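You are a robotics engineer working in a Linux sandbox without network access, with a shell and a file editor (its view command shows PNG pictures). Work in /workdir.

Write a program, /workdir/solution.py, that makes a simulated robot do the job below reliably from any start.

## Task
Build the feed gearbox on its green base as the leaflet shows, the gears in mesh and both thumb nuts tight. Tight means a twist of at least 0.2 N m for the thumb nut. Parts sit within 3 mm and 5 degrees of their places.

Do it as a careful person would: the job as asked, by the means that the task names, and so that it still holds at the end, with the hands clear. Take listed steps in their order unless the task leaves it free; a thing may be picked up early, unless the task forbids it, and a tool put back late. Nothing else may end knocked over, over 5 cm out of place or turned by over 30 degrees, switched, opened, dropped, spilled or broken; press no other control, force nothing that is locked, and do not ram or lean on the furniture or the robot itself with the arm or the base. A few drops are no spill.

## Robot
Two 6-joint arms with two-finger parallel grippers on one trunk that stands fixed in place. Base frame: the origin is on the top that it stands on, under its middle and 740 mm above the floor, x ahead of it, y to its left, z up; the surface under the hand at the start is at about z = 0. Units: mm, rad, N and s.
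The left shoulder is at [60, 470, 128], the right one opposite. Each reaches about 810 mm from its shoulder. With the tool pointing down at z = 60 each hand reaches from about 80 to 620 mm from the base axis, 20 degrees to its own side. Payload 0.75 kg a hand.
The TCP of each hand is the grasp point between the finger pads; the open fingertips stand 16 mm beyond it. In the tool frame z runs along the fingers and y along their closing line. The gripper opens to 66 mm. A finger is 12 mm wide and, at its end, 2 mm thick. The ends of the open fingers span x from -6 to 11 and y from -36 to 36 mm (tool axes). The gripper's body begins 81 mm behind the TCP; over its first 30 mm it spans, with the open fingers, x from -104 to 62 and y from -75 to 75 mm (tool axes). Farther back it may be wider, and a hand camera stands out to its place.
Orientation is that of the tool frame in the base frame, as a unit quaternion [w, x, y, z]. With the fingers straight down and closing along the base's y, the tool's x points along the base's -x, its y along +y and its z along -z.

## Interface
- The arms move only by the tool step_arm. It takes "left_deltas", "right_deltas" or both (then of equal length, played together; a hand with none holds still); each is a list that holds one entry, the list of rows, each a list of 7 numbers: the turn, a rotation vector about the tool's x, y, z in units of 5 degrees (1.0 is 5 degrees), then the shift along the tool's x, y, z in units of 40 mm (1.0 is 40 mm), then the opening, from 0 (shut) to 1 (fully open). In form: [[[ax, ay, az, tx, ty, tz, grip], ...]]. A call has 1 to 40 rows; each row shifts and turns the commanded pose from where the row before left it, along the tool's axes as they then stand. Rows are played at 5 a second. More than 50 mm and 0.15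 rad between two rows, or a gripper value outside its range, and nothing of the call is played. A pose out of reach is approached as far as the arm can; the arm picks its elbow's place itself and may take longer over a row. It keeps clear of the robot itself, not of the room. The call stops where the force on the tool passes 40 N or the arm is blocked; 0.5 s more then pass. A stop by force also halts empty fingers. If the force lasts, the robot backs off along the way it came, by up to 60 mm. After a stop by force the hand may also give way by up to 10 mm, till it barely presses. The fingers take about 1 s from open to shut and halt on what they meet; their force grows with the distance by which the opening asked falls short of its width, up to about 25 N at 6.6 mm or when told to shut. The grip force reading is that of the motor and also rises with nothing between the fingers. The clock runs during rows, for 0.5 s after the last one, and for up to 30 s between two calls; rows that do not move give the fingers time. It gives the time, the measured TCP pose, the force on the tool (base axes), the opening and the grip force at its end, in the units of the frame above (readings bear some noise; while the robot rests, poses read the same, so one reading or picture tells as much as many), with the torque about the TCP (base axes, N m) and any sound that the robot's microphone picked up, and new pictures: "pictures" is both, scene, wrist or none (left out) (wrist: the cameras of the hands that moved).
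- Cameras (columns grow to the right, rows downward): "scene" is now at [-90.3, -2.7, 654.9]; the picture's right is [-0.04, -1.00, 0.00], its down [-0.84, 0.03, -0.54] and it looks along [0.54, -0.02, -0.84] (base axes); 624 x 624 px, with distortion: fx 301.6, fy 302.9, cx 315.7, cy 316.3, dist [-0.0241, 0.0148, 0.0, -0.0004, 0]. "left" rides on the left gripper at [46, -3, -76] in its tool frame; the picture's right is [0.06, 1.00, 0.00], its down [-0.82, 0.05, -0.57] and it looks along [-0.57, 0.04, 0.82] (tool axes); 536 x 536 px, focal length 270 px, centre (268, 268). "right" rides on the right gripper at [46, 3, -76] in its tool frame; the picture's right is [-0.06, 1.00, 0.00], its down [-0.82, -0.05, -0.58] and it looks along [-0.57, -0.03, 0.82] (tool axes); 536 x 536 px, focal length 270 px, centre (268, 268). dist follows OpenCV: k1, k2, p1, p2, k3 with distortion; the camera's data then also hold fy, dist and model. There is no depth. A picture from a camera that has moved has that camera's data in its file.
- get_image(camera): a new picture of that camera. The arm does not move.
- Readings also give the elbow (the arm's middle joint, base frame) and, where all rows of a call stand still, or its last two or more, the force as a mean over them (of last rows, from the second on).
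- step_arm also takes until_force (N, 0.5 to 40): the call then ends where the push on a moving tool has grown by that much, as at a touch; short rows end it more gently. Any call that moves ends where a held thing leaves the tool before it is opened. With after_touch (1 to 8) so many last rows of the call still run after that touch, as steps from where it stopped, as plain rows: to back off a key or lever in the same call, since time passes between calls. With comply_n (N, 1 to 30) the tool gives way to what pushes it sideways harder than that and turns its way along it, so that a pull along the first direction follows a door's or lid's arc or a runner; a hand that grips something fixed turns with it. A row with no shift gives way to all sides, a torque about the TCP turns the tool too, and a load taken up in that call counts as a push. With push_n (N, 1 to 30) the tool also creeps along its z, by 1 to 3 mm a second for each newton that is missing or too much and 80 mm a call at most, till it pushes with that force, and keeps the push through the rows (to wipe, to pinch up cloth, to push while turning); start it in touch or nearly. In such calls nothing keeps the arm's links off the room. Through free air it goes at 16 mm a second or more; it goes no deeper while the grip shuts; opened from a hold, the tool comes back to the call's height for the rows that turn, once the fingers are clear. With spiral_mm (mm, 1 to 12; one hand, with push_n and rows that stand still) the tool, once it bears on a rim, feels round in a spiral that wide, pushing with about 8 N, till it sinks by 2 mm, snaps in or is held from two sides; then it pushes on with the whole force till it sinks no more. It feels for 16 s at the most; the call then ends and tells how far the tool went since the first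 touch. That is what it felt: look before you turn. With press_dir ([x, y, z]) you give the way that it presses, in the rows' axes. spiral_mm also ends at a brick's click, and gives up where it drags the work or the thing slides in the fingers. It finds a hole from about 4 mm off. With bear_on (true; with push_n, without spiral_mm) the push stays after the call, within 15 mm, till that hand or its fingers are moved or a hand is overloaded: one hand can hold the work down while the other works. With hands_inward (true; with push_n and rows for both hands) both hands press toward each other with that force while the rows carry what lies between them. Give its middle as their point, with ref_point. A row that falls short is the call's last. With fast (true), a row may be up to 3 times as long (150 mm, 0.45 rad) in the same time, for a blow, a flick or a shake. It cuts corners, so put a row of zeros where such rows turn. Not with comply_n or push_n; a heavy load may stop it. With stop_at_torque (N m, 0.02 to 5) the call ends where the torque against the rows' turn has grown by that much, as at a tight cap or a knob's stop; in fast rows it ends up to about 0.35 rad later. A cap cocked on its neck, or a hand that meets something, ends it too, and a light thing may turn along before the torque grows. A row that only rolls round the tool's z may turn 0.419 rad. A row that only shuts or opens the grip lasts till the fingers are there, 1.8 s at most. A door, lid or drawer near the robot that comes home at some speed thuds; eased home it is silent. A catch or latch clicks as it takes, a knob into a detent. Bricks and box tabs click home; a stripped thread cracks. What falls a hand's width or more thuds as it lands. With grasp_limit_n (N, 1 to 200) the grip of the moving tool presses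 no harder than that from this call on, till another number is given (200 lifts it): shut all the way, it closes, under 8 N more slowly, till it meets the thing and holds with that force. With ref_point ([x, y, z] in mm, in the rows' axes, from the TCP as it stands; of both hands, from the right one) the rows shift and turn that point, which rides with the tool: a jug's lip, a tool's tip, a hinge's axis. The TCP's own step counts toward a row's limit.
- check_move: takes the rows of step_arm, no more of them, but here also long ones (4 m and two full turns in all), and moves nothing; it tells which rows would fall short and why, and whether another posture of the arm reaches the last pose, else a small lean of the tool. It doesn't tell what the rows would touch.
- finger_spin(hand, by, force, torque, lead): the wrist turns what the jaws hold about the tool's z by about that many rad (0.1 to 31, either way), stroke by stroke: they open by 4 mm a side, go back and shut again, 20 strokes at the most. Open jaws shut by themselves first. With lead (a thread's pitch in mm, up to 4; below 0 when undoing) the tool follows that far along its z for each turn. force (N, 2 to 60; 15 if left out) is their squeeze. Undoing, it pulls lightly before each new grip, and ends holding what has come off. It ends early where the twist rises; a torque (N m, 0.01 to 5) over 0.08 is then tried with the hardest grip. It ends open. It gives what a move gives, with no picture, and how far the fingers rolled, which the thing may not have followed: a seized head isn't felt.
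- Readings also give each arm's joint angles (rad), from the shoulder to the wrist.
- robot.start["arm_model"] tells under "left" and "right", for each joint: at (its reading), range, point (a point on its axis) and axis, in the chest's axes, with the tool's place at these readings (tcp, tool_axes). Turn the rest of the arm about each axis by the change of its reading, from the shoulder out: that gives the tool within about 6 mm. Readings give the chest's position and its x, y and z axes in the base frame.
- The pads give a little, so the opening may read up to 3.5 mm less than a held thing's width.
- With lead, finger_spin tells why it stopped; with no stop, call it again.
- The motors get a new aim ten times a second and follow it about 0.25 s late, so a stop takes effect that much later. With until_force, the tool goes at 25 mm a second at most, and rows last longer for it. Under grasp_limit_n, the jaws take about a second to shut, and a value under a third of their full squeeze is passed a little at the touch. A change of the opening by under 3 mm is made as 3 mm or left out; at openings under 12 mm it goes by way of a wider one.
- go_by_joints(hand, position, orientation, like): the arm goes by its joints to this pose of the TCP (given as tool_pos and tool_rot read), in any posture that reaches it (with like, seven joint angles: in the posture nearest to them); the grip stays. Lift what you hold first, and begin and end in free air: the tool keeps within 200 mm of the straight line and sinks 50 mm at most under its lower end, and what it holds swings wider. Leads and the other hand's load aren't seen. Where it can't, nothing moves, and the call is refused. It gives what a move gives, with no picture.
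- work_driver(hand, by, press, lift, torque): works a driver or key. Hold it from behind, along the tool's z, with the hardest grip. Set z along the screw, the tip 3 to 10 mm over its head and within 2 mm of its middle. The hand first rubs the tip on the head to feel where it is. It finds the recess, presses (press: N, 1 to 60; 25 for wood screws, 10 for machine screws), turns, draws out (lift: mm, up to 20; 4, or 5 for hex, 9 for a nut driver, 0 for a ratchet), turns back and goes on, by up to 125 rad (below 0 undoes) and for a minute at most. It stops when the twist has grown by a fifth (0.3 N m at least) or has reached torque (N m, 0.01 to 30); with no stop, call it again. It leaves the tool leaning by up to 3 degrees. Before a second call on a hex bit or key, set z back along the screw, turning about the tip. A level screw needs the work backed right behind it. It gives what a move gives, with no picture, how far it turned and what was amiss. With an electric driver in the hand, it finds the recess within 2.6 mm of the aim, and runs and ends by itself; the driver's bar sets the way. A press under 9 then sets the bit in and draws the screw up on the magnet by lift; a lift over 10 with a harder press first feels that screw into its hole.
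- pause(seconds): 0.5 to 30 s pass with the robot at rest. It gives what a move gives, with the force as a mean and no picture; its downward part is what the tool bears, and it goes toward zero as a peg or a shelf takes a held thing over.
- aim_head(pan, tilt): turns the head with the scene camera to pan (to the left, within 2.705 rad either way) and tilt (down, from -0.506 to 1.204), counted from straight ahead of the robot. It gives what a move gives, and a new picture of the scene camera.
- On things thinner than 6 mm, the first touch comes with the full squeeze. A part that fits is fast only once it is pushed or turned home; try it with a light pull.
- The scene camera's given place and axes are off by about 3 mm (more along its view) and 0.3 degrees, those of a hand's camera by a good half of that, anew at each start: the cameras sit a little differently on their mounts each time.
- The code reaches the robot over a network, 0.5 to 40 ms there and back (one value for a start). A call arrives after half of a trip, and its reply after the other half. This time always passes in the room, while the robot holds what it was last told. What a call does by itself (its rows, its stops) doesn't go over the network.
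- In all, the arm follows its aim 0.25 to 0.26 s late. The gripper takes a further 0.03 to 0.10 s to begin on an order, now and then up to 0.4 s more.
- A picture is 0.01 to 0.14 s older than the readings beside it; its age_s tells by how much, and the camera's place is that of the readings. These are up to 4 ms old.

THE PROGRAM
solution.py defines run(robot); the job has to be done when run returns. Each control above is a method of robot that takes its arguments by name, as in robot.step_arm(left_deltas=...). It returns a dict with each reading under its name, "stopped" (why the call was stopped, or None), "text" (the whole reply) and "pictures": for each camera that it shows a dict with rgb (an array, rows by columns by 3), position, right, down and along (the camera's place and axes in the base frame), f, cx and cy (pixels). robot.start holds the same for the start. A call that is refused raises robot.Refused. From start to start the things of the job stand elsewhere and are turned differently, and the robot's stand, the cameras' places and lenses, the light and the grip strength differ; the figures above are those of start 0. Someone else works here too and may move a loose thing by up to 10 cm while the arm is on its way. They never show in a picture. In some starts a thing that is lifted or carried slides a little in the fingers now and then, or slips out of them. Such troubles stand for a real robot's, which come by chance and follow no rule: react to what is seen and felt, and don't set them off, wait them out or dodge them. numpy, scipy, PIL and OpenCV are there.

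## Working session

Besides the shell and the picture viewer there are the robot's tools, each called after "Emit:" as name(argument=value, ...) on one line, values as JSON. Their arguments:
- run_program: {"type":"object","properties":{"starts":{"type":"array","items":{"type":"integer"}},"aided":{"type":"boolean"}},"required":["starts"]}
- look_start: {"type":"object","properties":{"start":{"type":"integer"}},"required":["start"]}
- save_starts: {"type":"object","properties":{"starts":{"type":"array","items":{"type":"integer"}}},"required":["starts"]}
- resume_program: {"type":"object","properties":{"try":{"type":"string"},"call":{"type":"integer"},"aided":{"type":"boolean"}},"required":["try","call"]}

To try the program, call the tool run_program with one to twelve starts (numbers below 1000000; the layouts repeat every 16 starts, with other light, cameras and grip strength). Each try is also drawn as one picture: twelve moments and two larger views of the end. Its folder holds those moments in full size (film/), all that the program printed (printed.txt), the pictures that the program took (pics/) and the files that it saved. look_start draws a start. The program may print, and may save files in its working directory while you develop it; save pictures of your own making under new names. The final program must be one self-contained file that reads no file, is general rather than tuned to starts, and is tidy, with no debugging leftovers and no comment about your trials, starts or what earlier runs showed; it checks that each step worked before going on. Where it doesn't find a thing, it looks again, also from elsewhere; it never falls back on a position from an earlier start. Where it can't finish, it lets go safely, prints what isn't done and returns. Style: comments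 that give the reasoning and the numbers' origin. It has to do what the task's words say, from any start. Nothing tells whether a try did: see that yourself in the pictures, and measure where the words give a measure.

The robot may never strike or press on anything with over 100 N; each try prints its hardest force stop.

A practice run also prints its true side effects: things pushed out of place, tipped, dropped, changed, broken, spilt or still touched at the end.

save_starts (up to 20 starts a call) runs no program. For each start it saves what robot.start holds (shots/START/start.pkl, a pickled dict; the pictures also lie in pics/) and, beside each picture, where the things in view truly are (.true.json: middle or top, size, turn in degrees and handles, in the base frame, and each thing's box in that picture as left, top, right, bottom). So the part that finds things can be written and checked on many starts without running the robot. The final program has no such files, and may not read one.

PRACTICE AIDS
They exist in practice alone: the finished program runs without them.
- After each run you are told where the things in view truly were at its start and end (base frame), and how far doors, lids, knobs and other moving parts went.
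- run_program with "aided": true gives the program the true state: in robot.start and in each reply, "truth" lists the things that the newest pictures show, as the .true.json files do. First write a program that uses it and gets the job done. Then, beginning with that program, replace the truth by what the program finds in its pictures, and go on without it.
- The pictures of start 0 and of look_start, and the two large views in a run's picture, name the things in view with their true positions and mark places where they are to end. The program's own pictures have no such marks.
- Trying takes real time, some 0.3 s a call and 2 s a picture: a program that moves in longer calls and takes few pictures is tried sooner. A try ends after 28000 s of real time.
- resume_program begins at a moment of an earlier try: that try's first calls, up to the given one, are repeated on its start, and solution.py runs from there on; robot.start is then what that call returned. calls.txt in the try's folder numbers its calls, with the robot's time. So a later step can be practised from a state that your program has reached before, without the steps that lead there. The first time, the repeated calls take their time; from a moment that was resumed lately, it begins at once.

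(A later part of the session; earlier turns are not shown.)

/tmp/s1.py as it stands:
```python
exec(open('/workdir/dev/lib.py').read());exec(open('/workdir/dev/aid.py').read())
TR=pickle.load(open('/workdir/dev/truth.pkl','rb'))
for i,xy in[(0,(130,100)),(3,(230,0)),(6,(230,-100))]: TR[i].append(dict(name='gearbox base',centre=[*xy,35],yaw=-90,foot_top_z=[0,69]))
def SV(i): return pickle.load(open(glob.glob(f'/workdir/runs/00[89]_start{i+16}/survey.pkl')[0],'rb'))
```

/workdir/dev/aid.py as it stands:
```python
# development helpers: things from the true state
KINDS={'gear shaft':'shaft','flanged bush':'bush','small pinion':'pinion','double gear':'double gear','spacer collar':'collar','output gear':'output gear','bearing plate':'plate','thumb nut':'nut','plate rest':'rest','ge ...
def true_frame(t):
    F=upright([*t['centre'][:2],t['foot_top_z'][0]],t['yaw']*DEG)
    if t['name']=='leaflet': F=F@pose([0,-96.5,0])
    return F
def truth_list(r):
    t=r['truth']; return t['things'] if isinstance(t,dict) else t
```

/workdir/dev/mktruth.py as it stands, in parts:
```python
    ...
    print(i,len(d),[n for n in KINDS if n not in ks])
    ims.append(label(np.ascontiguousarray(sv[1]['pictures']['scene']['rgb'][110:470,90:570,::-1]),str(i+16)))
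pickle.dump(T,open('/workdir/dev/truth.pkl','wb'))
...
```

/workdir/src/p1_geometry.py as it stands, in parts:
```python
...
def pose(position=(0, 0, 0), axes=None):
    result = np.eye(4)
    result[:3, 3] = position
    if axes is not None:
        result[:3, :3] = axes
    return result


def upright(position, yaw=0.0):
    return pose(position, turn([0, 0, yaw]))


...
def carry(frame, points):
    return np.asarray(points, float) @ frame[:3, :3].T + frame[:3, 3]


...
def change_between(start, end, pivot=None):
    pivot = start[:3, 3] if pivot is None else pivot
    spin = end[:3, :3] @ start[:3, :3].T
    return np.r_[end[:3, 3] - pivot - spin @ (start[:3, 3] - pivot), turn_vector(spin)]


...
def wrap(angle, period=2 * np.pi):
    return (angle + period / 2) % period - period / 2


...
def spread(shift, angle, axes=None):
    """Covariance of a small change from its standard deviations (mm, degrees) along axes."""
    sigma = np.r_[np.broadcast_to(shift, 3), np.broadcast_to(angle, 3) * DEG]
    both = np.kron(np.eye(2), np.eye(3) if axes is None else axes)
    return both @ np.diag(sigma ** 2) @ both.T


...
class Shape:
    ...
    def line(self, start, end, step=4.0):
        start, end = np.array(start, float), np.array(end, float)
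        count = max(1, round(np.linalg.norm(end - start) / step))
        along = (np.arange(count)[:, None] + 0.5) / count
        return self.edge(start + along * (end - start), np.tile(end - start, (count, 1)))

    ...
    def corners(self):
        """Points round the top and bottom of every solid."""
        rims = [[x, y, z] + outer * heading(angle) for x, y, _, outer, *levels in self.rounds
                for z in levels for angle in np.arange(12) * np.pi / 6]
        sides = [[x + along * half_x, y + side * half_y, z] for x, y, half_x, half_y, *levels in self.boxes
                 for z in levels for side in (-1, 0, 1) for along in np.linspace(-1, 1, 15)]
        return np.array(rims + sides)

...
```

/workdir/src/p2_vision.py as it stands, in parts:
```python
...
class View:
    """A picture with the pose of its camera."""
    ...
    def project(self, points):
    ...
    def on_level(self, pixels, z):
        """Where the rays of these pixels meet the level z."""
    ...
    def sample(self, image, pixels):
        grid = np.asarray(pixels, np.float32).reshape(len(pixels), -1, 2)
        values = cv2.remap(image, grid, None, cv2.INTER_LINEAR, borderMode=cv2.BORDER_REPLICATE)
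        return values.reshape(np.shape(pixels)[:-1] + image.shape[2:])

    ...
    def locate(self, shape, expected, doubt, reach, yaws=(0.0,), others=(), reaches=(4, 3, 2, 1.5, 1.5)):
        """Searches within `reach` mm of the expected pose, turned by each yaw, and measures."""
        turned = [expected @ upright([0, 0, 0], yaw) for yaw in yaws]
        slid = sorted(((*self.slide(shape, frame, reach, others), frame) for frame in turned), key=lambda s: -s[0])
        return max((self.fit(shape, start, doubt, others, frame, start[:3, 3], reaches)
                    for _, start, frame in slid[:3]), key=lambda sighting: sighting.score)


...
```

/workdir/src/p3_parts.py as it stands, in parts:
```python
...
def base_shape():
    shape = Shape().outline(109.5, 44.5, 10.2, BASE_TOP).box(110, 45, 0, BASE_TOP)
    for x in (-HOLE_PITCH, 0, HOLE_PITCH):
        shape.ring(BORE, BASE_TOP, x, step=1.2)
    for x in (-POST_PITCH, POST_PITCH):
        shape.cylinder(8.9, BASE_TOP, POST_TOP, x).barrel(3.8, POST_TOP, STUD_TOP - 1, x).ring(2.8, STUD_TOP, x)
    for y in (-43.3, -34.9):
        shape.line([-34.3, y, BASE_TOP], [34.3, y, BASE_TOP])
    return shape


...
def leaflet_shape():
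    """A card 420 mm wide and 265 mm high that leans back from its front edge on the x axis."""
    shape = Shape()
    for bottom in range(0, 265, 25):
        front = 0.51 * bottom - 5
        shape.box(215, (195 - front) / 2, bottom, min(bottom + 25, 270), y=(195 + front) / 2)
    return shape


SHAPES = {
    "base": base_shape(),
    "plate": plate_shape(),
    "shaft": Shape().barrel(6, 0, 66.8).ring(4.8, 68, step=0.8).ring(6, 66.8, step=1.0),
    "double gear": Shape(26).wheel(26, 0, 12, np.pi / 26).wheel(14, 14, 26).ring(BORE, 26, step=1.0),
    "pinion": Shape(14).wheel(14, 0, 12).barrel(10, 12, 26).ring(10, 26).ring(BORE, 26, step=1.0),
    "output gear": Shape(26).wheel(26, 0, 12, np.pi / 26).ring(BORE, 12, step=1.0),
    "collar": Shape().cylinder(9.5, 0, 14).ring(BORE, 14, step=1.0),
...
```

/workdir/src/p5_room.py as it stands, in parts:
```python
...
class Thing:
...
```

View /tmp/m.png

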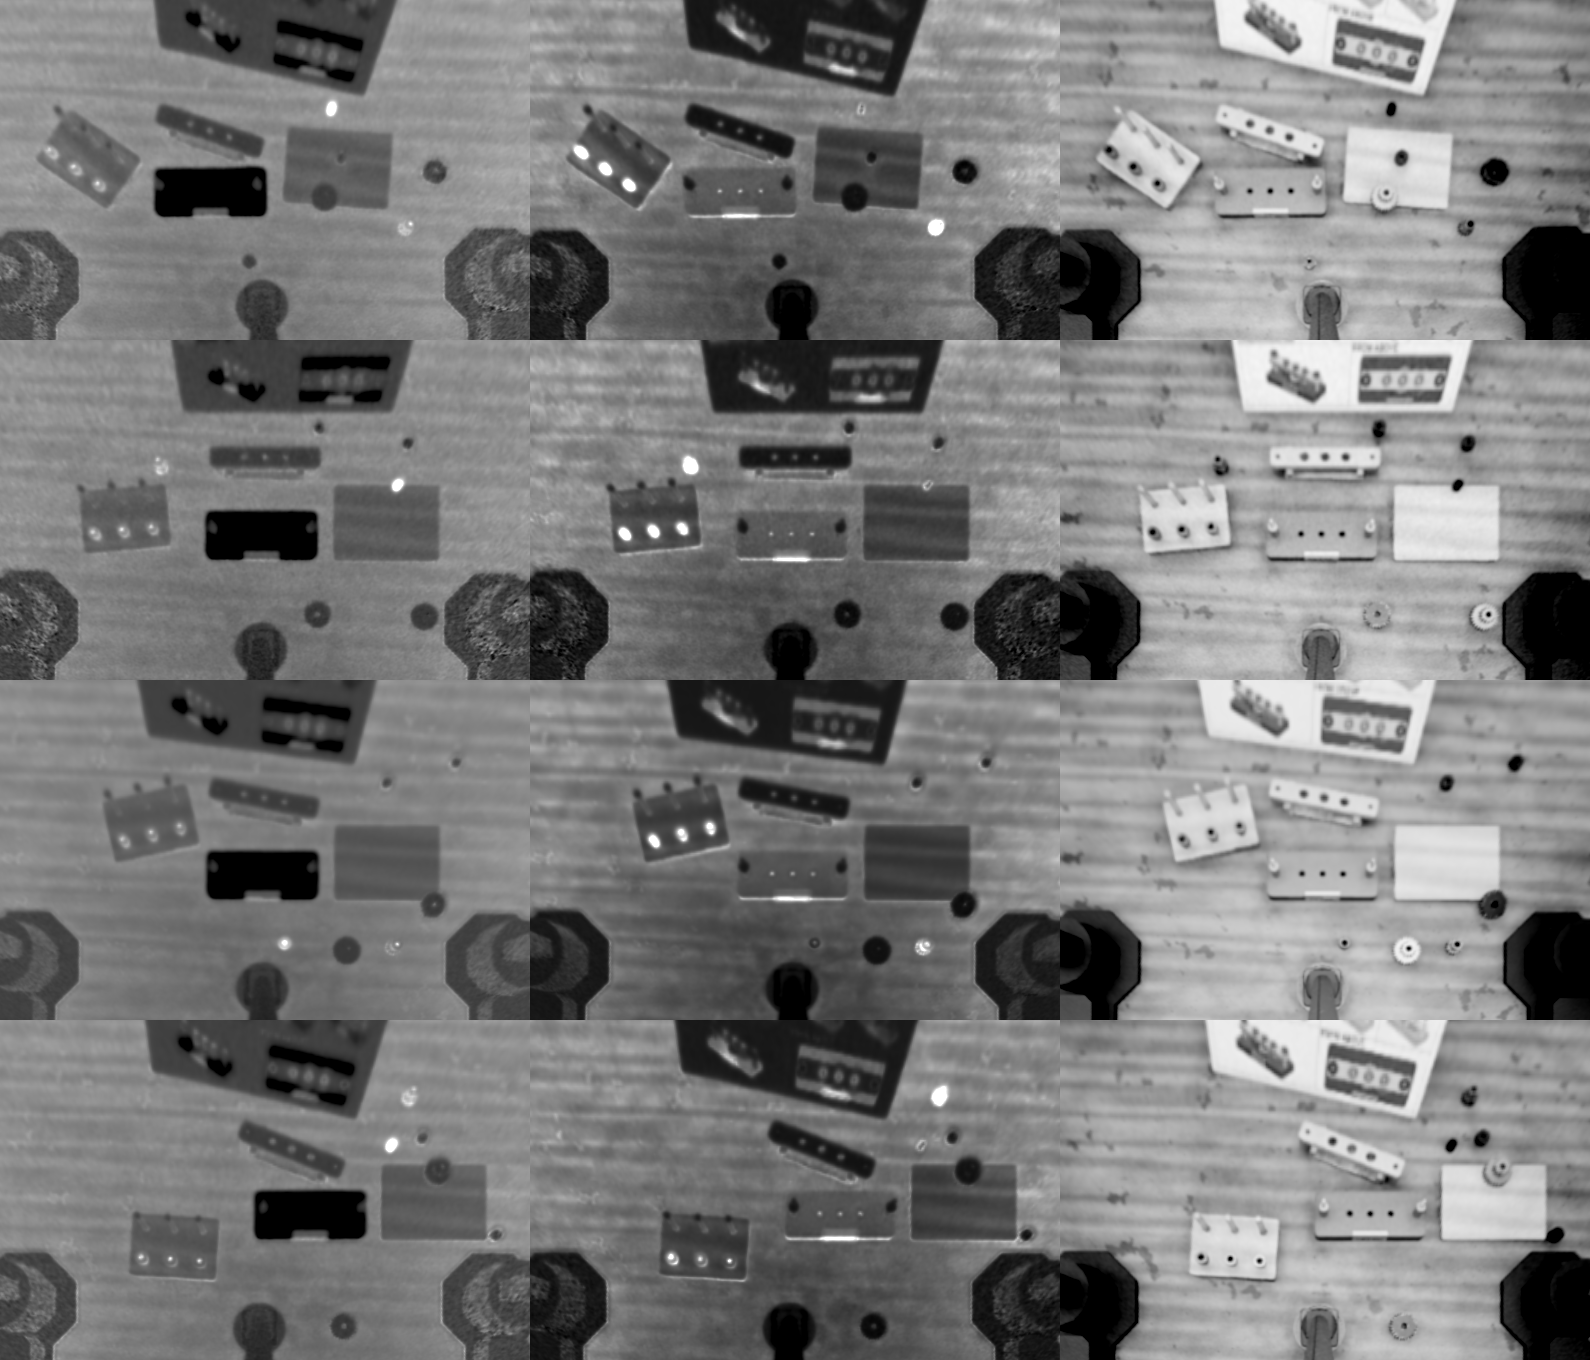

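```bash
cd /workdir; python3 - <<'EOF'
s=open('/workdir/src/p3_parts.py').read()
s=s.replace('''    shape = Shape()
    for bottom in range''','''    shape = Shape().line([-210, 0, 1], [210, 0, 1], 8)
    for x in (-210, 210):
        shape.line([x, 0, 1], [x, 100, 197], 8)
    for bottom in range''')
s=s.replace('''        front = 0.51 * bottom - 5
        shape.box(215, (195 - front) / 2, bottom, min(bottom + 25, 270), y=(195 + front) / 2)''','''        front = 0.51 * (bottom + 25)
        shape.box(210, (195 - front) / 2, bottom, min(bottom + 25, 270), y=(195 + front) / 2)''')
open('/workdir/src/p3_parts.py','w').write(s)
EOF
cat > src/p6_survey.py <<'EOF'


# ======================================================================================
# The survey: the head camera's picture, redrawn as a chart of the table from above.
# It tells where things are within about 5 mm; the hand cameras then identify and measure.
# ======================================================================================

class Chart:
    CELL, LEVEL = 2.0, 12.0                 # mm a cell; the height at which it is true to scale
    CORNER, CELLS = np.array([-60.0, -560.0]), (560, 350)   # the area that the hands reach

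    def __init__(self, view):
        self.view = view
        cells = np.stack(np.meshgrid(np.arange(self.CELLS[1]), np.arange(self.CELLS[0])), -1)
        logs = np.log(cv2.GaussianBlur(view.rgb, (0, 0), 0.7) + 6)
        # The palest seventh of the picture is the white wall and the leaflet: that sets white.
        logs -= np.median(logs[logs.min(2) > np.percentile(logs.min(2), 85)], 0)
        red, green, blue = cv2.split(view.sample(logs, view.project(self.place(cells))))
        # Against white, the table reads about 0.22 red, 0.4 yellow and -0.4 bright; the pale
        # boards 0.1, 0.2 and -0.1; steel and paper 0 and 0; the base -0.33 red.
        self.red, self.yellow, self.bright = red - green, green - blue, green
        self.free = np.ones(self.CELLS, np.uint8)

    def place(self, cells):
        flat = self.CORNER + self.CELL * np.asarray(cells)
        return np.concatenate([flat, np.full(flat.shape[:-1] + (1,), self.LEVEL)], -1)

    def cell(self, points):
        """The cells in which points of any height appear."""
        return (self.view.on_level(self.view.project(points), self.LEVEL)[..., :2] - self.CORNER) / self.CELL

    def raised(self, cell, height):
        return self.view.on_level(self.view.project(self.place(cell)), height)

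    def strike(self, thing):
        """Takes what a known thing covers out of the search."""
        cells = self.cell(carry(thing.pose, thing.shape.corners()))
        cv2.fillConvexPoly(self.free, cv2.convexHull(np.clip(cells, -2000, 2000).astype(np.int32)), 0)

    def best_box(self, feature, length, width, height, yaws, sides=(0, 1, 2, 3)):
        """The rectangle whose inside outdoes the strips along these sides by most: (contrast, pose)."""
        feature = cv2.resize(np.where(self.free, feature, np.median(feature)).astype(np.float32), None,
                             fx=0.5, fy=0.5, interpolation=cv2.INTER_AREA)
        long, wide, strip, best = round(length / 4), round(width / 4), 3, (-np.inf, None)
        for yaw in yaws:
            matrix = cv2.getRotationMatrix2D((feature.shape[1] / 2, feature.shape[0] / 2), yaw / DEG, 1)
            matrix[:, 2] += 170 - np.array(feature.shape[::-1]) / 2
            turned = cv2.warpAffine(feature, matrix, (340, 340), borderValue=float(np.median(feature)))
            ends, flanks = cv2.blur(turned, (strip, wide)), cv2.blur(turned, (long, strip))
            strips = [np.roll(flanks, (wide + strip) // 2 + 1, 0), np.roll(ends, (long + strip) // 2 + 1, 1),
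                      np.roll(ends, -((long + strip) // 2 + 1), 1), np.roll(flanks, -((wide + strip) // 2 + 1), 0)]
            strips = np.array([strips[side] for side in sides])
            contrast = cv2.blur(turned, (long, wide)) - (strips.max(0) + strips.mean(0)) / 2
            y, x = np.unravel_index(contrast.argmax(), contrast.shape)
            if contrast[y, x] > best[0]:
                cell = 2 * cv2.invertAffineTransform(matrix) @ [x, y, 1] + 0.5
                best = contrast[y, x], upright(self.raised(cell, height) * [1, 1, 0], yaw)
        return best

    def spots(self, feature, radius, least):
        """Cells at which a disc of this radius outdoes its surround, as (contrast, cell), best first."""
        distance = np.hypot(*np.mgrid[-22:23, -22:23]) * self.CELL
        disc, ring = distance < radius, (distance > radius + 5) & (distance < radius + 13)
        contrast = cv2.filter2D(np.float32(feature * self.free), -1, disc / disc.sum() - ring / ring.sum())
        peaks = np.argwhere((contrast == ndimage.maximum_filter(contrast, int(radius) + 3)) & (contrast > least))
        return sorted(((contrast[y, x], np.array([x, y])) for y, x in peaks), key=lambda spot: -spot[0])

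    def find_large(self, kind):
        """The pose of the base, the leaflet, the plate, the rack or the board, or None."""
        neutral = ramp(np.abs(self.red) + np.abs(self.yellow), 0.3, 0.08) * ramp(self.bright, -0.9, -0.6)
        pale = np.clip(self.bright - self.yellow - self.red, -1.1, -0.25)
        half_turn = np.arange(-180, 0, 4) * DEG
        search, least = {
            "base": ((ramp(self.red, 0, -0.2), 220, 90, 15, half_turn), 0.4),
            "leaflet": ((neutral, 420, 24, 0, np.arange(-140, -38, 3) * DEG, (0, 1, 2)), 0.3),
            "plate": ((neutral, 214, 40, 27, half_turn), 0.35),
            "board": ((pale, 210, 150, 10, half_turn), 0.2),
            "rack": ((pale, 170, 120, 18, half_turn), 0.15)}[kind]
        contrast, frame = self.best_box(*search)
        if contrast < least:
            return None
        frame = frame @ pose([0, -12 * (kind == "leaflet"), 20 * (kind == "plate")])
        return self.view.locate(SHAPES[kind], frame, spread([6, 6, 0.1], [0.05, 0.05, 3]), 12,
                                np.array([-2, 0, 2]) * DEG, reaches=(2, 1.5, 1.5)).pose

    def find_small(self):
        """Spots that may be small parts, as (the kinds that it may be, likeliest first; cell)."""
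        red, yellow, bright = (layer - ground(layer) for layer in (self.red, self.yellow, self.bright))
        steel = np.maximum(ramp(self.yellow / np.maximum(self.yellow - yellow, 0.12), 0.7, 0.25),
                           ramp(bright, -0.35, -0.75))
        found = []
        for kinds, feature, radius, least in [
                (("collar",), ramp(red - np.maximum(yellow, 0) / 2, 0.05, 0.25), 9, 0.3),
                (("pinion", "bush"), ramp(yellow, 0.1, 0.45), 12, 0.25),
                (("output gear", "double gear"), steel, 26, 0.6),
                (("nut", "shaft"), steel, 12, 0.4)]:
            for _, cell in self.spots(feature, radius, least):
                if all(np.linalg.norm(cell - other) * self.CELL > (34 if "gear" in names[0] else 20)
                       for names, other in found):
                    found.append((kinds, cell))
        # Of the two large wheels the double gear is the brighter, though glare can deceive.
        wheels = [k for k, (kinds, _) in enumerate(found) if "gear" in kinds[0]]
        shine = cv2.blur(self.bright, (17, 17))
        if wheels:
            brightest = max(wheels, key=lambda k: shine[tuple(found[k][1][::-1])])
            found[brightest] = found[brightest][0][::-1], found[brightest][1]
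        return found


def ramp(values, zero, one):
    return np.clip((values - zero) / (one - zero), 0, 1)


def ground(layer):
    """What a chart's layer would read without the small parts: its median over 110 mm."""
    return cv2.medianBlur(np.uint8(ramp(layer, -2, 1) * 255), 55) / 85 - 2
EOF
cat > /tmp/s3.py <<'EOF'
exec(open('/tmp/s1.py').read())
E={}
def test(i,pic,tag):
    v=View(pic);c=Chart(v);out=[]
    for t in [Thing('pole',pose()),Thing('foot',pose([60,470,0])),Thing('foot',pose([60,-470,0]))]: c.strike(t)
    tr=lambda k:[true_frame(t) for t in TR[i] if KINDS[t['name']]==k]
    for k in('leaflet','base','plate','board','rack'):
        F=c.find_large(k)
        if F is None: out.append(k+' MISSING');continue
        if k in('leaflet','base','plate'): c.strike(Thing(k,F))
        if k=='board': keep=c.free.copy();c.strike(Thing(k,F))
        if tr(k):
            d=change_between(tr(k)[0],F);d[5]=wrap(d[5],np.pi)/DEG;E.setdefault(k,[]).append(d[[0,1,5]])
            if np.hypot(*d[:2])>11 or abs(d[5])>2.5: out.append(f'{k} {d[[0,1,5]]}')
    c.free=keep
    sm=c.find_small();used=set()
    for t in TR[i]:
        k=KINDS[t['name']]
        if k not in('collar','pinion','bush','output gear','double gear','nut'):continue
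        ds=[np.linalg.norm(c.raised(cell,t['centre'][2])-t['centre']) if k in ks else 999 for ks,cell in sm];j=int(np.argmin(ds))
        if ds[j]>14: out.append(f'{k} lost {t["centre"]} {ds[j]:.0f}')
        else:
            used.add(j);E.setdefault(k,[]).append(c.raised(sm[j][1],t['centre'][2])-t['centre'])
            if 'gear' in k and sm[j][0][0]!=k: out.append('swap')
    for j,(ks,cell) in enumerate(sm):
        p=c.place(cell)
        if j not in used and min(np.linalg.norm(c.cell(carry(F,[0,0,55]))-cell) for F in tr('shaft'))>12: out.append(f'extra {ks[0]} {p[:2]}')
    if out: print(i,tag,out)
t0=time.time()
for i in range(16):
    sv=SV(i)
    for k in(1,2,3): test(i,sv[k]['pictures']['scene'],k)
print((time.time()-t0)/48)
for k,v in E.items(): print(k,np.mean(v,0),np.std(v,0))
EOF
python3 /tmp/s3.py
```

```text
0 1 ['leaflet [  0.54 112.57   0.33]', 'base MISSING', 'plate [ 242.25 -123.12  -84.4 ]', 'board [422.01 200.07  89.41]', 'rack [ -83.52 -524.2   -86.16]', 'double gear lost [312.0, -93.0, 13.0] 300', 'collar lost [338.0, 18.0, 7.0] 999', 'extra pinion [398.  78.]', 'extra pinion [ -32. -560.]', 'extra pinion [462.  28.]', 'extra pinion [  46. -354.]', 'extra double gear [258. 202.]', 'extra output gear [-60. 518.]', 'extra output gear [ -60. -520.]', 'extra output gear [-60. 430.]', 'extra output gear [638.   0.]', 'extra nut [142. 202.]', 'extra nut [ -60. -470.]', 'extra nut [ -52. -426.]', 'extra nut [494.  20.]', 'extra nut [520.  82.]', 'extra nut [428.  36.]', 'extra nut [-60. 470.]', 'extra nut [566.  82.]', 'extra nut [544.  22.]', 'extra nut [  96. -240.]', 'extra nut [372. 382.]', 'extra nut [378. 116.]', 'extra nut [492.  80.]']
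0 2 ['leaflet [113.7  -62.85  41.52]', 'base MISSING', 'plate [202.13 287.64 -51.92]', 'board [ -0.55 -37.37  -0.11]', 'double gear lost [312.0, -93.0, 13.0] 327', 'collar lost [338.0, 18.0, 7.0] 999', 'extra pinion [ -30. -560.]', 'extra pinion [462.  28.]', 'extra pinion [458. 150.]', 'extra pinion [460. 124.]', 'extra double gear [-60. 520.]', 'extra output gear [ -60. -520.]', 'extra output gear [-60. 428.]', 'extra nut [-60.  42.]', 'extra nut [566. 484.]', 'extra nut [376. 388.]', 'extra nut [452. -10.]', 'extra nut [382. 232.]', 'extra nut [376. 322.]', 'extra nut [ -60. -472.]', 'extra nut [ -52. -428.]', 'extra nut [598.  -8.]', 'extra nut [406. 206.]', 'extra nut [-60. 470.]', 'extra nut [516.  82.]', 'extra nut [550.  44.]', 'extra nut [ 318. -116.]', 'extra nut [492. 108.]', 'extra nut [638. 522.]', 'extra nut [  96. -240.]']
0 3 ['base [-4.67 80.54  7.76]', 'plate [ 3.01 80.41  1.2 ]', 'board [ 96.12 505.67  -5.95]', 'rack MISSING', 'double gear lost [312.0, -93.0, 13.0] 325', 'collar lost [338.0, 18.0, 7.0] 177', 'extra collar [192. 120.]', 'extra pinion [ -32. -560.]', 'extra pinion [  68. -354.]', 'extra pinion [  38. -352.]', 'extra double gear [-60. 518.]', 'extra output gear [ -60. -524.]', 'extra output gear [-60. 434.]', 'extra nut [-60. -36.]', 'extra nut [ -60. -472.]', 'extra nut [ -50. -422.]', 'extra nut [-60. 470.]', 'extra nut [  96. -238.]', 'extra nut [ -60. -560.]']
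1 1 ['base MISSING', 'plate [26.19 76.99  2.41]', 'pinion lost [315.0, -76.0, 13.0] 326', 'extra output gear [-60. 516.]', 'extra output gear [-60. 428.]', 'extra output gear [ -60. -526.]', 'extra output gear [ -60. -442.]', 'extra nut [-60. -28.]', 'extra nut [-60. 466.]', 'extra nut [ 20. 362.]', 'extra nut [498. 156.]', 'extra nut [ 86. 362.]', 'extra nut [ 326. -170.]', 'extra nut [ 442. -230.]', 'extra nut [486.  98.]']
1 2 ['base MISSING', 'plate MISSING', 'bush lost [115.0, 183.0, 30.0] 56', 'pinion lost [315.0, -76.0, 13.0] 386', 'extra pinion [ -30. -560.]', 'extra pinion [-32. 558.]', 'extra output gear [-60. 522.]', 'extra output gear [ -60. -526.]', 'extra output gear [-60. 428.]', 'extra nut [-60.  36.]', 'extra nut [ -52. -430.]', 'extra nut [ -60. -472.]', 'extra nut [ 440. -230.]', 'extra nut [494. 156.]', 'extra nut [ 446. -184.]', 'extra nut [484.  96.]']
1 3 ['base MISSING', 'plate [12.2  32.18  0.86]', 'board [ -1.52 -40.23  -0.13]', 'pinion lost [315.0, -76.0, 13.0] 323', 'nut lost [280.0, -209.0, 19.0] 121', 'extra output gear [-60. 514.]', 'extra output gear [-60. 428.]', 'extra output gear [ -60. -442.]', 'extra nut [-60. -46.]', 'extra nut [-60. 466.]', 'extra nut [ 20. 362.]', 'extra nut [500. 154.]', 'extra nut [ 446. -234.]', 'extra nut [ -32. -560.]', 'extra nut [490.  98.]', 'extra nut [ 88. 362.]', 'extra nut [482.  32.]', 'extra nut [ 454. -170.]']
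2 1 ['base MISSING', 'plate [34.76 92.33  0.22]', 'board [ 22.1  521.83 -31.12]', 'rack [ -28.51 -549.2   -47.18]', 'double gear lost [219.0, -125.0, 23.0] 223', 'nut lost [293.0, -158.0, 19.0] 15', 'nut lost [93.0, 25.0, 9.0] 162', 'extra pinion [ -30. -560.]', 'extra double gear [-60. 516.]', 'extra output gear [ -60. -522.]', 'extra output gear [-60. 430.]', 'extra nut [254. 202.]', 'extra nut [ -60. -468.]', 'extra nut [-60. 466.]', 'extra nut [ 216. -240.]', 'extra nut [534. 192.]', 'extra nut [ 310. -168.]', 'extra nut [ -50. -428.]', 'extra nut [ 438. -194.]', 'extra nut [-60. -28.]', 'extra nut [268. 278.]', 'extra nut [ 448. -152.]']
2 2 ['base MISSING', 'plate MISSING', 'board [  0.66 -62.09  -0.35]', 'nut lost [93.0, 25.0, 9.0] 153', 'extra pinion [ -30. -560.]', 'extra output gear [-60. 516.]', 'extra output gear [ -60. -520.]', 'extra output gear [-60. 428.]', 'extra nut [-60.  38.]', 'extra nut [ -60. -432.]', 'extra nut [ -60. -474.]', 'extra nut [-60. 472.]', 'extra nut [266. 278.]', 'extra nut [ 216. -242.]', 'extra nut [532. 190.]', 'extra nut [ 438. -194.]']
2 3 ['base MISSING', 'plate [16.76 38.47  0.34]', 'board [ 22.68 522.91 -31.12]', 'rack [ -21.14 -190.08  -53.77]', 'double gear lost [219.0, -125.0, 23.0] 221', 'nut lost [293.0, -158.0, 19.0] 143', 'nut lost [93.0, 25.0, 9.0] 168', 'extra collar [204. 126.]', 'extra collar [300. 104.]', 'extra double gear [-60. 516.]', 'extra output gear [-60. 434.]', 'extra output gear [ -60. -430.]', 'extra nut [-60. -44.]', 'extra nut [254. 202.]', 'extra nut [ -60. -472.]', 'extra nut [-60. 474.]', 'extra nut [ 438. -192.]', 'extra nut [534. 192.]', 'extra nut [ -32. -560.]', 'extra nut [ 158. -428.]']
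3 1 ['base MISSING', 'plate MISSING', 'extra output gear [ -60. -514.]', 'extra output gear [-60. 522.]', 'extra nut [ -50. -424.]', 'extra nut [ 186. -332.]', 'extra nut [ -60. -476.]', 'extra nut [-52. 430.]', 'extra nut [-60. 474.]', 'extra nut [ 292. -340.]', 'extra nut [  20. -364.]']
3 2 ['base MISSING', 'plate MISSING', 'rack [-13.47  38.22  57.73]', 'bush lost [270.0, 201.0, 30.0] 63', 'extra output gear [-60. 524.]', 'extra output gear [ -60. -512.]', 'extra nut [-60.  44.]', 'extra nut [ 358. -110.]', 'extra nut [-58. 428.]', 'extra nut [ 188. -334.]', 'extra nut [ 200. -156.]', 'extra nut [ -52. -426.]', 'extra nut [ -60. -470.]', 'extra nut [-60. 476.]', 'extra nut [254. 350.]', 'extra nut [ 444. -214.]', 'extra nut [474. 174.]', 'extra nut [ 306. -338.]']
3 3 ['base MISSING', 'plate MISSING', 'board [ 16.22 542.93  31.94]', 'rack [ -36.37 -552.01   57.86]', 'nut lost [322.0, -151.0, 19.0] 99', 'extra output gear [-60. 518.]', 'extra output gear [ -60. -518.]', 'extra nut [334.  86.]', 'extra nut [-60. -36.]', 'extra nut [ -60. -472.]', 'extra nut [-60. 434.]', 'extra nut [ -50. -422.]', 'extra nut [ 186. -334.]', 'extra nut [-60. 476.]', 'extra nut [ 290. -340.]']
4 1 ['base MISSING', 'board [ 61.67 522.63  19.94]', 'rack [ -41.55 -528.63   69.55]', 'collar lost [94.0, -102.0, 7.0] 999', 'nut lost [186.0, -169.0, 19.0] 107', 'extra pinion [436. 120.]', 'extra pinion [426.  18.]', 'extra pinion [432.  74.]', 'extra output gear [ -60. -514.]', 'extra output gear [-60. 522.]', 'extra output gear [-60. 434.]', 'extra nut [250. 206.]', 'extra nut [ -48. -418.]', 'extra nut [ -60. -468.]', 'extra nut [-60. 472.]', 'extra nut [  92. -364.]', 'extra nut [490. 398.]', 'extra nut [  24. -364.]', 'extra nut [348. 282.]']
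4 2 ['base MISSING', 'plate MISSING', 'extra output gear [ -60. -512.]', 'extra output gear [-60. 524.]', 'extra output gear [ -60. -430.]', 'extra nut [-60.  46.]', 'extra nut [-50. 422.]', 'extra nut [-60. 472.]', 'extra nut [  94. -364.]', 'extra nut [350. 282.]', 'extra nut [492. 398.]', 'extra nut [304. 266.]']
4 3 ['base MISSING', 'board [ 60.25 521.97  20.13]', 'rack [ -46.76 -189.46   69.77]', 'collar lost [94.0, -102.0, 7.0] 255', 'nut lost [186.0, -169.0, 19.0] 119', 'extra collar [200. 128.]', 'extra pinion [428.  36.]', 'extra pinion [436. 122.]', 'extra pinion [430.  70.]', 'extra output gear [-60. 520.]', 'extra output gear [-60. 438.]', 'extra nut [250. 204.]', 'extra nut [-60. -36.]', 'extra nut [ -48. -416.]', 'extra nut [ -60. -466.]', 'extra nut [  92. -362.]', 'extra nut [ -32. -560.]']
5 1 ['base MISSING', 'plate MISSING', 'output gear lost [75.0, -113.0, 6.0] 216', 'extra pinion [ -32. -560.]', 'extra pinion [  38. -358.]', 'extra output gear [ -60. -522.]', 'extra output gear [-60. 520.]', 'extra output gear [-60. 430.]', 'extra nut [396.  88.]', 'extra nut [  58. -126.]', 'extra nut [ 388. -110.]', 'extra nut [398. -78.]', 'extra nut [ -60. -474.]', 'extra nut [-60. 476.]', 'extra nut [ -50. -428.]', 'extra nut [ 192. -342.]', 'extra nut [280. 198.]', 'extra nut [ 482. -250.]', 'extra nut [482. 136.]']
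5 2 ['base MISSING', 'plate MISSING', 'rack [20.8  23.3  89.31]', 'bush lost [235.0, 212.0, 30.0] 54', 'pinion lost [374.0, 204.0, 13.0] 151', 'swap', 'extra pinion [ -30. -560.]', 'extra pinion [  38. -358.]', 'extra output gear [-60. 522.]', 'extra output gear [ -60. -520.]', 'extra double gear [386. -96.]', 'extra output gear [-60. 430.]', 'extra nut [-60.  42.]', 'extra nut [ -52. -430.]', 'extra nut [ 312. -162.]', 'extra nut [-60. 472.]', 'extra nut [ -60. -474.]', 'extra nut [ 192. -340.]', 'extra nut [ 202. -162.]', 'extra nut [ 264. -560.]', 'extra nut [484. 142.]', 'extra nut [ 482. -248.]', 'extra nut [482.  82.]']
5 3 ['base MISSING', 'board [-34.63 -32.94 -89.81]', 'output gear lost [75.0, -113.0, 6.0] 216', 'extra pinion [  36. -356.]', 'extra output gear [-60. 516.]', 'extra output gear [ -60. -434.]', 'extra output gear [-60. 438.]', 'extra nut [-60. -36.]', 'extra nut [ -60. -482.]', 'extra nut [354.  82.]', 'extra nut [ 192. -342.]', 'extra nut [280. 198.]', 'extra nut [482. 136.]']
6 1 ['base MISSING', 'plate MISSING', 'rack [ 9.31 53.89 52.27]', 'bush lost [259.0, 104.0, 30.0] 64', 'swap', 'extra pinion [ 398. -100.]', 'extra pinion [ 402. -150.]', 'extra pinion [ 180. -462.]', 'extra output gear [ -60. -520.]', 'extra output gear [-60. 520.]', 'extra double gear [ 364. -160.]', 'extra output gear [ -60. -434.]', 'extra nut [ 252. -204.]', 'extra nut [-60. 470.]', 'extra nut [-50. 422.]', 'extra nut [ -60. -476.]', 'extra nut [ 314. -260.]', 'extra nut [420.  40.]', 'extra nut [324. 236.]', 'extra nut [ 418. -352.]']
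6 2 ['base MISSING', 'rack [ -45.84 -284.61    2.2 ]', 'bush lost [263.0, 216.0, 30.0] 323', 'bush lost [261.0, 160.0, 30.0] 272', 'bush lost [259.0, 104.0, 30.0] 225', 'extra collar [ 200. -128.]', 'extra pinion [396. -86.]', 'extra pinion [ 180. -464.]', 'extra pinion [ -30. -560.]', 'extra output gear [ -60. -518.]', 'extra output gear [-60. 426.]', 'extra output gear [ -60. -436.]', 'extra nut [-60.  40.]', 'extra nut [ 252. -202.]', 'extra nut [-60. 474.]', 'extra nut [ -60. -474.]', 'extra nut [ 314. -260.]', 'extra nut [-32. 558.]', 'extra nut [ 416. -352.]', 'extra nut [ 340. -170.]']
6 3 ['base MISSING', 'plate MISSING', 'extra pinion [ 400. -116.]', 'extra pinion [ 180. -460.]', 'extra pinion [398. -18.]', 'extra output gear [-60. 518.]', 'extra output gear [ -60. -430.]', 'extra output gear [-60. 432.]', 'extra nut [-60. -42.]', 'extra nut [ 376. -176.]', 'extra nut [-60. 470.]', 'extra nut [ -60. -472.]', 'extra nut [ 314. -260.]', 'extra nut [ -32. -560.]', 'extra nut [ 416. -350.]']
7 1 ['base MISSING', 'plate MISSING', 'bush lost [110.0, 194.0, 30.0] 52', 'extra pinion [ -30. -560.]', 'extra output gear [-60. 516.]', 'extra output gear [ -60. -522.]', 'extra output gear [-60. 430.]', 'extra output gear [ -60. -438.]', 'extra nut [382. 104.]', 'extra nut [-60. 466.]', 'extra nut [ 468. -254.]', 'extra nut [472. 126.]']
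7 2 ['base MISSING', 'plate MISSING', 'extra pinion [ -30. -560.]', 'extra output gear [ -60. -520.]', 'extra output gear [-60. 518.]', 'extra output gear [-60. 428.]', 'extra output gear [ -60. -438.]', 'extra nut [-60.  40.]', 'extra nut [-60. 464.]', 'extra nut [472. 130.]', 'extra nut [ 466. -258.]', 'extra nut [ 466. -168.]', 'extra nut [472.  70.]']
7 3 ['base MISSING', 'plate MISSING', 'board [ -7.15 -30.73  89.71]', 'bush lost [110.0, 194.0, 30.0] 53', 'swap', 'extra pinion [ -32. -560.]', 'extra output gear [-60. 516.]', 'extra double gear [368.  88.]', 'extra output gear [-60. 432.]', 'extra output gear [ -60. -432.]', 'extra output gear [ -60. -528.]', 'extra nut [-60. -42.]', 'extra nut [374.  44.]', 'extra nut [ -60. -472.]', 'extra nut [-60. 468.]', 'extra nut [ 468. -256.]', 'extra nut [474. 114.]']
8 1 ['base MISSING', 'plate MISSING', 'double gear lost [107.0, -42.0, 13.0] 329', 'collar lost [286.0, -149.0, 17.0] 999', 'extra output gear [-60. 520.]', 'extra double gear [376. 148.]', 'extra output gear [ -60. -512.]', 'extra output gear [-60. 434.]', 'extra output gear [ -60. -428.]', 'extra nut [  94. -364.]', 'extra nut [386. 108.]', 'extra nut [522. 324.]', 'extra nut [ 176. -332.]', 'extra nut [  28. -362.]', 'extra nut [452. -62.]', 'extra nut [158. 426.]', 'extra nut [-60.  24.]']
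8 2 ['base MISSING', 'plate MISSING', 'bush lost [121.0, 194.0, 30.0] 52', 'double gear lost [107.0, -42.0, 13.0] 330', 'extra double gear [-60. 518.]', 'extra output gear [ -60. -510.]', 'extra output gear [-60. 428.]', 'extra output gear [ -60. -430.]', 'extra nut [-60.  44.]', 'extra nut [-60. 464.]', 'extra nut [ 174. -336.]', 'extra nut [522. 320.]', 'extra nut [452. -64.]', 'extra nut [160. 424.]', 'extra nut [  94. -364.]']
8 3 ['base MISSING', 'plate [ 7.07 41.66 -0.73]', 'board [ 23.65 -52.55  89.64]', 'bush lost [121.0, 194.0, 30.0] 58', 'double gear lost [107.0, -42.0, 13.0] 327', 'collar lost [286.0, -149.0, 17.0] 999', 'nut lost [372.0, -128.0, 9.0] 105', 'extra pinion [ -30. -550.]', 'extra double gear [-60. 520.]', 'extra output gear [-60. 438.]', 'extra output gear [ -60. -514.]', 'extra nut [-60. -38.]', 'extra nut [ -46. -412.]', 'extra nut [ -60. -462.]', 'extra nut [  94. -360.]', 'extra nut [  26. -360.]', 'extra nut [ 174. -330.]', 'extra nut [516. 312.]', 'extra nut [450. -60.]']
9 1 ['base MISSING', 'plate MISSING', 'board [ -1.95 -50.04   0.24]', 'double gear lost [187.0, -130.0, 22.0] 155', 'extra pinion [ -32. -560.]', 'extra pinion [-30. 558.]', 'extra double gear [-60. 522.]', 'extra output gear [ -60. -524.]', 'extra output gear [-60. 434.]', 'extra output gear [ -60. -438.]', 'extra nut [414. -22.]', 'extra nut [338. 162.]', 'extra nut [452. 246.]']
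9 2 ['base MISSING', 'plate MISSING', 'extra pinion [ -30. -560.]', 'extra output gear [ -60. -522.]', 'extra output gear [-60. 526.]', 'extra output gear [-60. 434.]', 'extra nut [-60.  42.]', 'extra nut [ -52. -428.]', 'extra nut [ -60. -468.]', 'extra nut [452. 250.]']
9 3 ['base MISSING', 'board [-124.16  498.81   -1.57]', 'rack [ 113.19 -523.99  -88.77]', 'double gear lost [187.0, -130.0, 22.0] 157', 'extra collar [294. 106.]', 'extra pinion [ -32. -560.]', 'extra double gear [-60. 518.]', 'extra output gear [-60. 432.]', 'extra output gear [ -60. -438.]', 'extra nut [-60. -44.]', 'extra nut [248. 146.]', 'extra nut [-60. 468.]', 'extra nut [452. 248.]', 'extra nut [302. 142.]']
10 1 ['base MISSING', 'plate MISSING', 'swap', 'collar lost [96.0, -44.0, 7.0] 999', 'extra pinion [ -30. -560.]', 'extra output gear [-60. 518.]', 'extra output gear [ -60. -524.]', 'extra double gear [404.  76.]', 'extra nut [-50. 424.]', 'extra nut [-60. 468.]', 'extra nut [ -52. -430.]', 'extra nut [ -60. -478.]', 'extra nut [ 378. -108.]', 'extra nut [ 460. -172.]', 'extra nut [-60. -26.]', 'extra nut [512. 210.]', 'extra nut [498. 108.]', 'extra nut [ 316. -174.]', 'extra nut [474. -68.]']
10 2 ['base MISSING', 'plate MISSING', 'rack [-309.81 -350.31   70.26]', 'bush lost [301.0, 215.0, 30.0] 52', 'bush lost [313.0, 160.0, 30.0] 108', 'collar lost [96.0, -44.0, 7.0] 999', 'extra pinion [ -30. -560.]', 'extra output gear [ -60. -520.]', 'extra output gear [-60. 522.]', 'extra nut [-60.  40.]', 'extra nut [ 374. -104.]', 'extra nut [ -52. -430.]', 'extra nut [-50. 424.]', 'extra nut [-60. 472.]', 'extra nut [ -60. -474.]', 'extra nut [ 310. -164.]', 'extra nut [344. 300.]', 'extra nut [ 200. -162.]', 'extra nut [ 458. -172.]', 'extra nut [514. 214.]']
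10 3 ['base MISSING', 'plate [ 6.47 33.25 -0.93]', 'board [ -7.33 -34.86  89.83]', 'double gear lost [82.0, -169.0, 13.0] 198', 'collar lost [96.0, -44.0, 7.0] 999', 'extra pinion [ -32. -560.]', 'extra double gear [-60. 514.]', 'extra output gear [ -60. -532.]', 'extra output gear [-60. 434.]', 'extra nut [-60. -44.]', 'extra nut [  68. -184.]', 'extra nut [ -52. -430.]', 'extra nut [ -60. -478.]', 'extra nut [-60. 470.]', 'extra nut [ 462. -172.]', 'extra nut [512. 208.]']
11 1 ['base MISSING', 'plate MISSING', 'extra pinion [-32. 558.]', 'extra pinion [ -30. -560.]', 'extra output gear [ -60. -520.]', 'extra output gear [-60. 522.]', 'extra output gear [ -60. -430.]', 'extra output gear [-60. 434.]', 'extra nut [ -60. -472.]', 'extra nut [-60. 470.]', 'extra nut [ 192. -336.]', 'extra nut [450. 166.]', 'extra nut [-60.  24.]', 'extra nut [450. 138.]', 'extra nut [ 540. -214.]', 'extra nut [ 522. -146.]']
11 2 ['base MISSING', 'plate MISSING', 'bush lost [192.0, 223.0, 30.0] 61', 'extra output gear [ -60. -514.]', 'extra output gear [ -60. -430.]', 'extra nut [-60.  46.]', 'extra nut [ 372. -100.]', 'extra nut [-52. 426.]', 'extra nut [ -60. -468.]', 'extra nut [-60. 476.]', 'extra nut [ 310. -154.]', 'extra nut [  20. -364.]', 'extra nut [ 198. -154.]', 'extra nut [ 192. -334.]', 'extra nut [ 536. -210.]', 'extra nut [-32. 558.]', 'extra nut [448. 170.]', 'extra nut [452. 140.]', 'extra nut [  86. -364.]', 'extra nut [ 520. -138.]']
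11 3 ['base MISSING', 'plate MISSING', 'board [-12.49 540.48  -8.45]', 'rack [  26.35 -557.19  -76.65]', 'swap', 'extra pinion [-32. 558.]', 'extra output gear [-60. 518.]', 'extra double gear [342.  80.]', 'extra output gear [ -60. -430.]', 'extra output gear [-60. 434.]', 'extra nut [-60. -34.]', 'extra nut [ -60. -472.]', 'extra nut [-60. 470.]', 'extra nut [ 192. -338.]', 'extra nut [ -32. -560.]', 'extra nut [ 538. -212.]', 'extra nut [450. 164.]']
12 1 ['base MISSING', 'plate MISSING', 'swap', 'extra double gear [404. 110.]', 'extra output gear [ -60. -520.]', 'extra output gear [-60. 520.]', 'extra output gear [-60. 434.]', 'extra nut [ -50. -424.]', 'extra nut [400.  76.]', 'extra nut [ -60. -472.]', 'extra nut [-60. 470.]', 'extra nut [ 390. -202.]', 'extra nut [500. -90.]', 'extra nut [ 512. -228.]', 'extra nut [488. 158.]']
12 2 ['base MISSING', 'plate MISSING', 'rack [10.87 31.45 68.78]', 'bush lost [256.0, 207.0, 30.0] 57', 'extra output gear [ -60. -518.]', 'extra output gear [-60. 428.]', 'extra nut [-60.  40.]', 'extra nut [ -52. -426.]', 'extra nut [ -60. -468.]', 'extra nut [-60. 470.]', 'extra nut [ 390. -204.]', 'extra nut [-32. 558.]', 'extra nut [500. -84.]', 'extra nut [488. 156.]', 'extra nut [ 508. -228.]', 'extra nut [492. 104.]']
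12 3 ['base MISSING', 'plate [36.63 69.35 -1.08]', 'nut lost [283.0, -193.0, 19.0] 102', 'extra output gear [-60. 516.]', 'extra output gear [-60. 436.]', 'extra output gear [ -60. -428.]', 'extra nut [-60. -44.]', 'extra nut [ -60. -472.]', 'extra nut [ 390. -202.]', 'extra nut [ 508. -224.]', 'extra nut [488. 164.]', 'extra nut [ -32. -560.]', 'extra nut [ 500. -100.]']
13 1 ['base MISSING', 'board [ 18.42 485.71   3.39]', 'rack [  -0.41 -505.15   87.37]', 'output gear lost [120.0, -113.0, 6.0] 304', 'extra pinion [ -32. -560.]', 'extra pinion [-32. 558.]', 'extra output gear [ -60. -520.]', 'extra output gear [-60. 518.]', 'extra output gear [-60. 430.]', 'extra nut [246. 202.]', 'extra nut [ -50. -426.]', 'extra nut [ -60. -472.]', 'extra nut [-60. 470.]', 'extra nut [ 202. -222.]', 'extra nut [ 508. -150.]', 'extra nut [472. 238.]']
13 2 ['base MISSING', 'plate MISSING', 'extra pinion [ -30. -560.]', 'extra pinion [-32. 558.]', 'extra output gear [ -60. -516.]', 'extra output gear [-60. 522.]', 'extra output gear [-60. 428.]', 'extra nut [-60.  40.]', 'extra nut [ -52. -428.]', 'extra nut [ -60. -472.]', 'extra nut [-60. 474.]', 'extra nut [ 202. -220.]', 'extra nut [ 508. -150.]', 'extra nut [470. 238.]']
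13 3 ['base MISSING', 'board [ 18.46 484.96   3.45]', 'rack [ -38.85 -206.73   -1.06]', 'output gear lost [120.0, -113.0, 6.0] 304', 'extra collar [196. 124.]', 'extra output gear [-60. 514.]', 'extra output gear [-60. 432.]', 'extra nut [246. 200.]', 'extra nut [-60. -38.]', 'extra nut [ -60. -474.]', 'extra nut [ -50. -426.]', 'extra nut [-60. 470.]', 'extra nut [ -32. -560.]', 'extra nut [ 512. -154.]', 'extra nut [470. 234.]']
14 1 ['base MISSING', 'plate MISSING', 'bush lost [131.0, 115.0, 30.0] 56', 'swap', 'swap', 'extra pinion [ 174. -450.]', 'extra output gear [ -60. -516.]', 'extra output gear [-60. 522.]', 'extra output gear [ -60. -430.]', 'extra nut [ 248. -200.]', 'extra nut [ 336. -156.]', 'extra nut [410.  26.]', 'extra nut [-52. 428.]', 'extra nut [-60. 470.]', 'extra nut [ -60. -468.]', 'extra nut [ 314. -258.]', 'extra nut [524. 206.]', 'extra nut [ 200. -256.]', 'extra nut [ 432. -176.]']
14 2 ['base MISSING', 'plate MISSING', 'rack [  97.89 -323.58   86.  ]', 'bush lost [134.0, 171.0, 30.0] 58', 'bush lost [131.0, 115.0, 30.0] 114', 'swap', 'extra collar [ 296. -140.]', 'extra collar [ 198. -122.]', 'extra pinion [ 174. -452.]', 'extra output gear [ -60. -514.]', 'extra output gear [-60. 526.]', 'extra double gear [ 334. -136.]', 'extra output gear [ -60. -432.]', 'extra nut [ 250. -198.]', 'extra nut [-60.  46.]', 'extra nut [-58. 428.]', 'extra nut [ -60. -470.]', 'extra nut [-60. 474.]', 'extra nut [ 314. -256.]', 'extra nut [524. 206.]', 'extra nut [ 432. -178.]', 'extra nut [ 202. -256.]']
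14 3 ['base MISSING', 'plate MISSING', 'bush lost [131.0, 115.0, 30.0] 55', 'swap', 'extra pinion [ 172. -448.]', 'extra pinion [ -32. -560.]', 'extra output gear [ -60. -520.]', 'extra output gear [-60. 520.]', 'extra double gear [396.  16.]', 'extra output gear [ -60. -430.]', 'extra nut [-60. -38.]', 'extra nut [-52. 428.]', 'extra nut [ -60. -472.]', 'extra nut [-60. 462.]', 'extra nut [ 314. -258.]', 'extra nut [ 432. -178.]', 'extra nut [522. 204.]']
15 1 ['base MISSING', 'plate MISSING', 'pinion lost [367.0, 73.0, 13.0] 243', 'double gear lost [322.0, -144.0, 13.0] 121', 'swap', 'nut lost [109.0, -140.0, 19.0] 88', 'extra output gear [ -60. -430.]', 'extra output gear [-60. 438.]', 'extra nut [ 334. -154.]', 'extra nut [ -60. -472.]', 'extra nut [-60. 476.]', 'extra nut [  60. -304.]', 'extra nut [-60.  26.]', 'extra nut [ 444. -172.]', 'extra nut [430. -22.]', 'extra nut [420. 226.]']
15 2 ['leaflet [ 53.18  54.   -17.83]', 'base MISSING', 'plate [ 242.03 -216.8    82.26]', 'pinion lost [367.0, 73.0, 13.0] 101', 'extra pinion [464. 142.]', 'extra pinion [462. 110.]', 'extra output gear [ -60. -516.]', 'extra output gear [ -60. -430.]', 'extra output gear [-60.  44.]', 'extra nut [460.  22.]', 'extra nut [440. -38.]', 'extra nut [518. 256.]', 'extra nut [-52. 426.]', 'extra nut [-60. 474.]', 'extra nut [424. 226.]', 'extra nut [  62. -302.]', 'extra nut [438. -74.]', 'extra nut [484. 138.]', 'extra nut [ 186. -126.]', 'extra nut [-32. 558.]', 'extra nut [446. 162.]', 'extra nut [ 446. -138.]', 'extra nut [426. 194.]', 'extra nut [  90. -364.]']
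15 3 ['base MISSING', 'plate MISSING', 'board [ 27.71 -29.03  89.9 ]', 'double gear lost [322.0, -144.0, 13.0] 124', 'nut lost [179.0, -195.0, 19.0] 160', 'nut lost [109.0, -140.0, 19.0] 168', 'extra collar [242. 118.]', 'extra pinion [-32. 558.]', 'extra double gear [294. 128.]', 'extra output gear [-60. 524.]', 'extra output gear [-60. 438.]', 'extra nut [194. 152.]', 'extra nut [-60. -36.]', 'extra nut [ -50. -418.]', 'extra nut [  60. -304.]', 'extra nut [ 444. -174.]', 'extra nut [418. 222.]']
0.4220511515935262
leaflet [10.07  5.38  1.06] [25.64 30.11  9.81]
plate [45.47 22.81 -2.93] [83.24 96.22 30.22]
board [ 11.81 103.75   7.44] [ 65.9  213.78  32.12]
rack [  -8.97 -110.      7.63] [ 53.31 199.01  40.04]
bush [0.63 0.34 0.  ] [3.46 3.28 0.  ]
pinion [-3.18  1.18 -0.  ] [5.   4.02 0.  ]
output gear [-0.92 -0.25  0.  ] [2.8  2.97 0.  ]
nut [-0.41 -1.4  -0.  ] [3.44 3.24 0.  ]
base [-4.67 80.54  7.76] [0. 0. 0.]
double gear [-3.74  0.98  0.  ] [2.21 3.22 0.  ]
collar [-0.27 -1.28 -0.  ] [3.27 3.11 0.  ]
```

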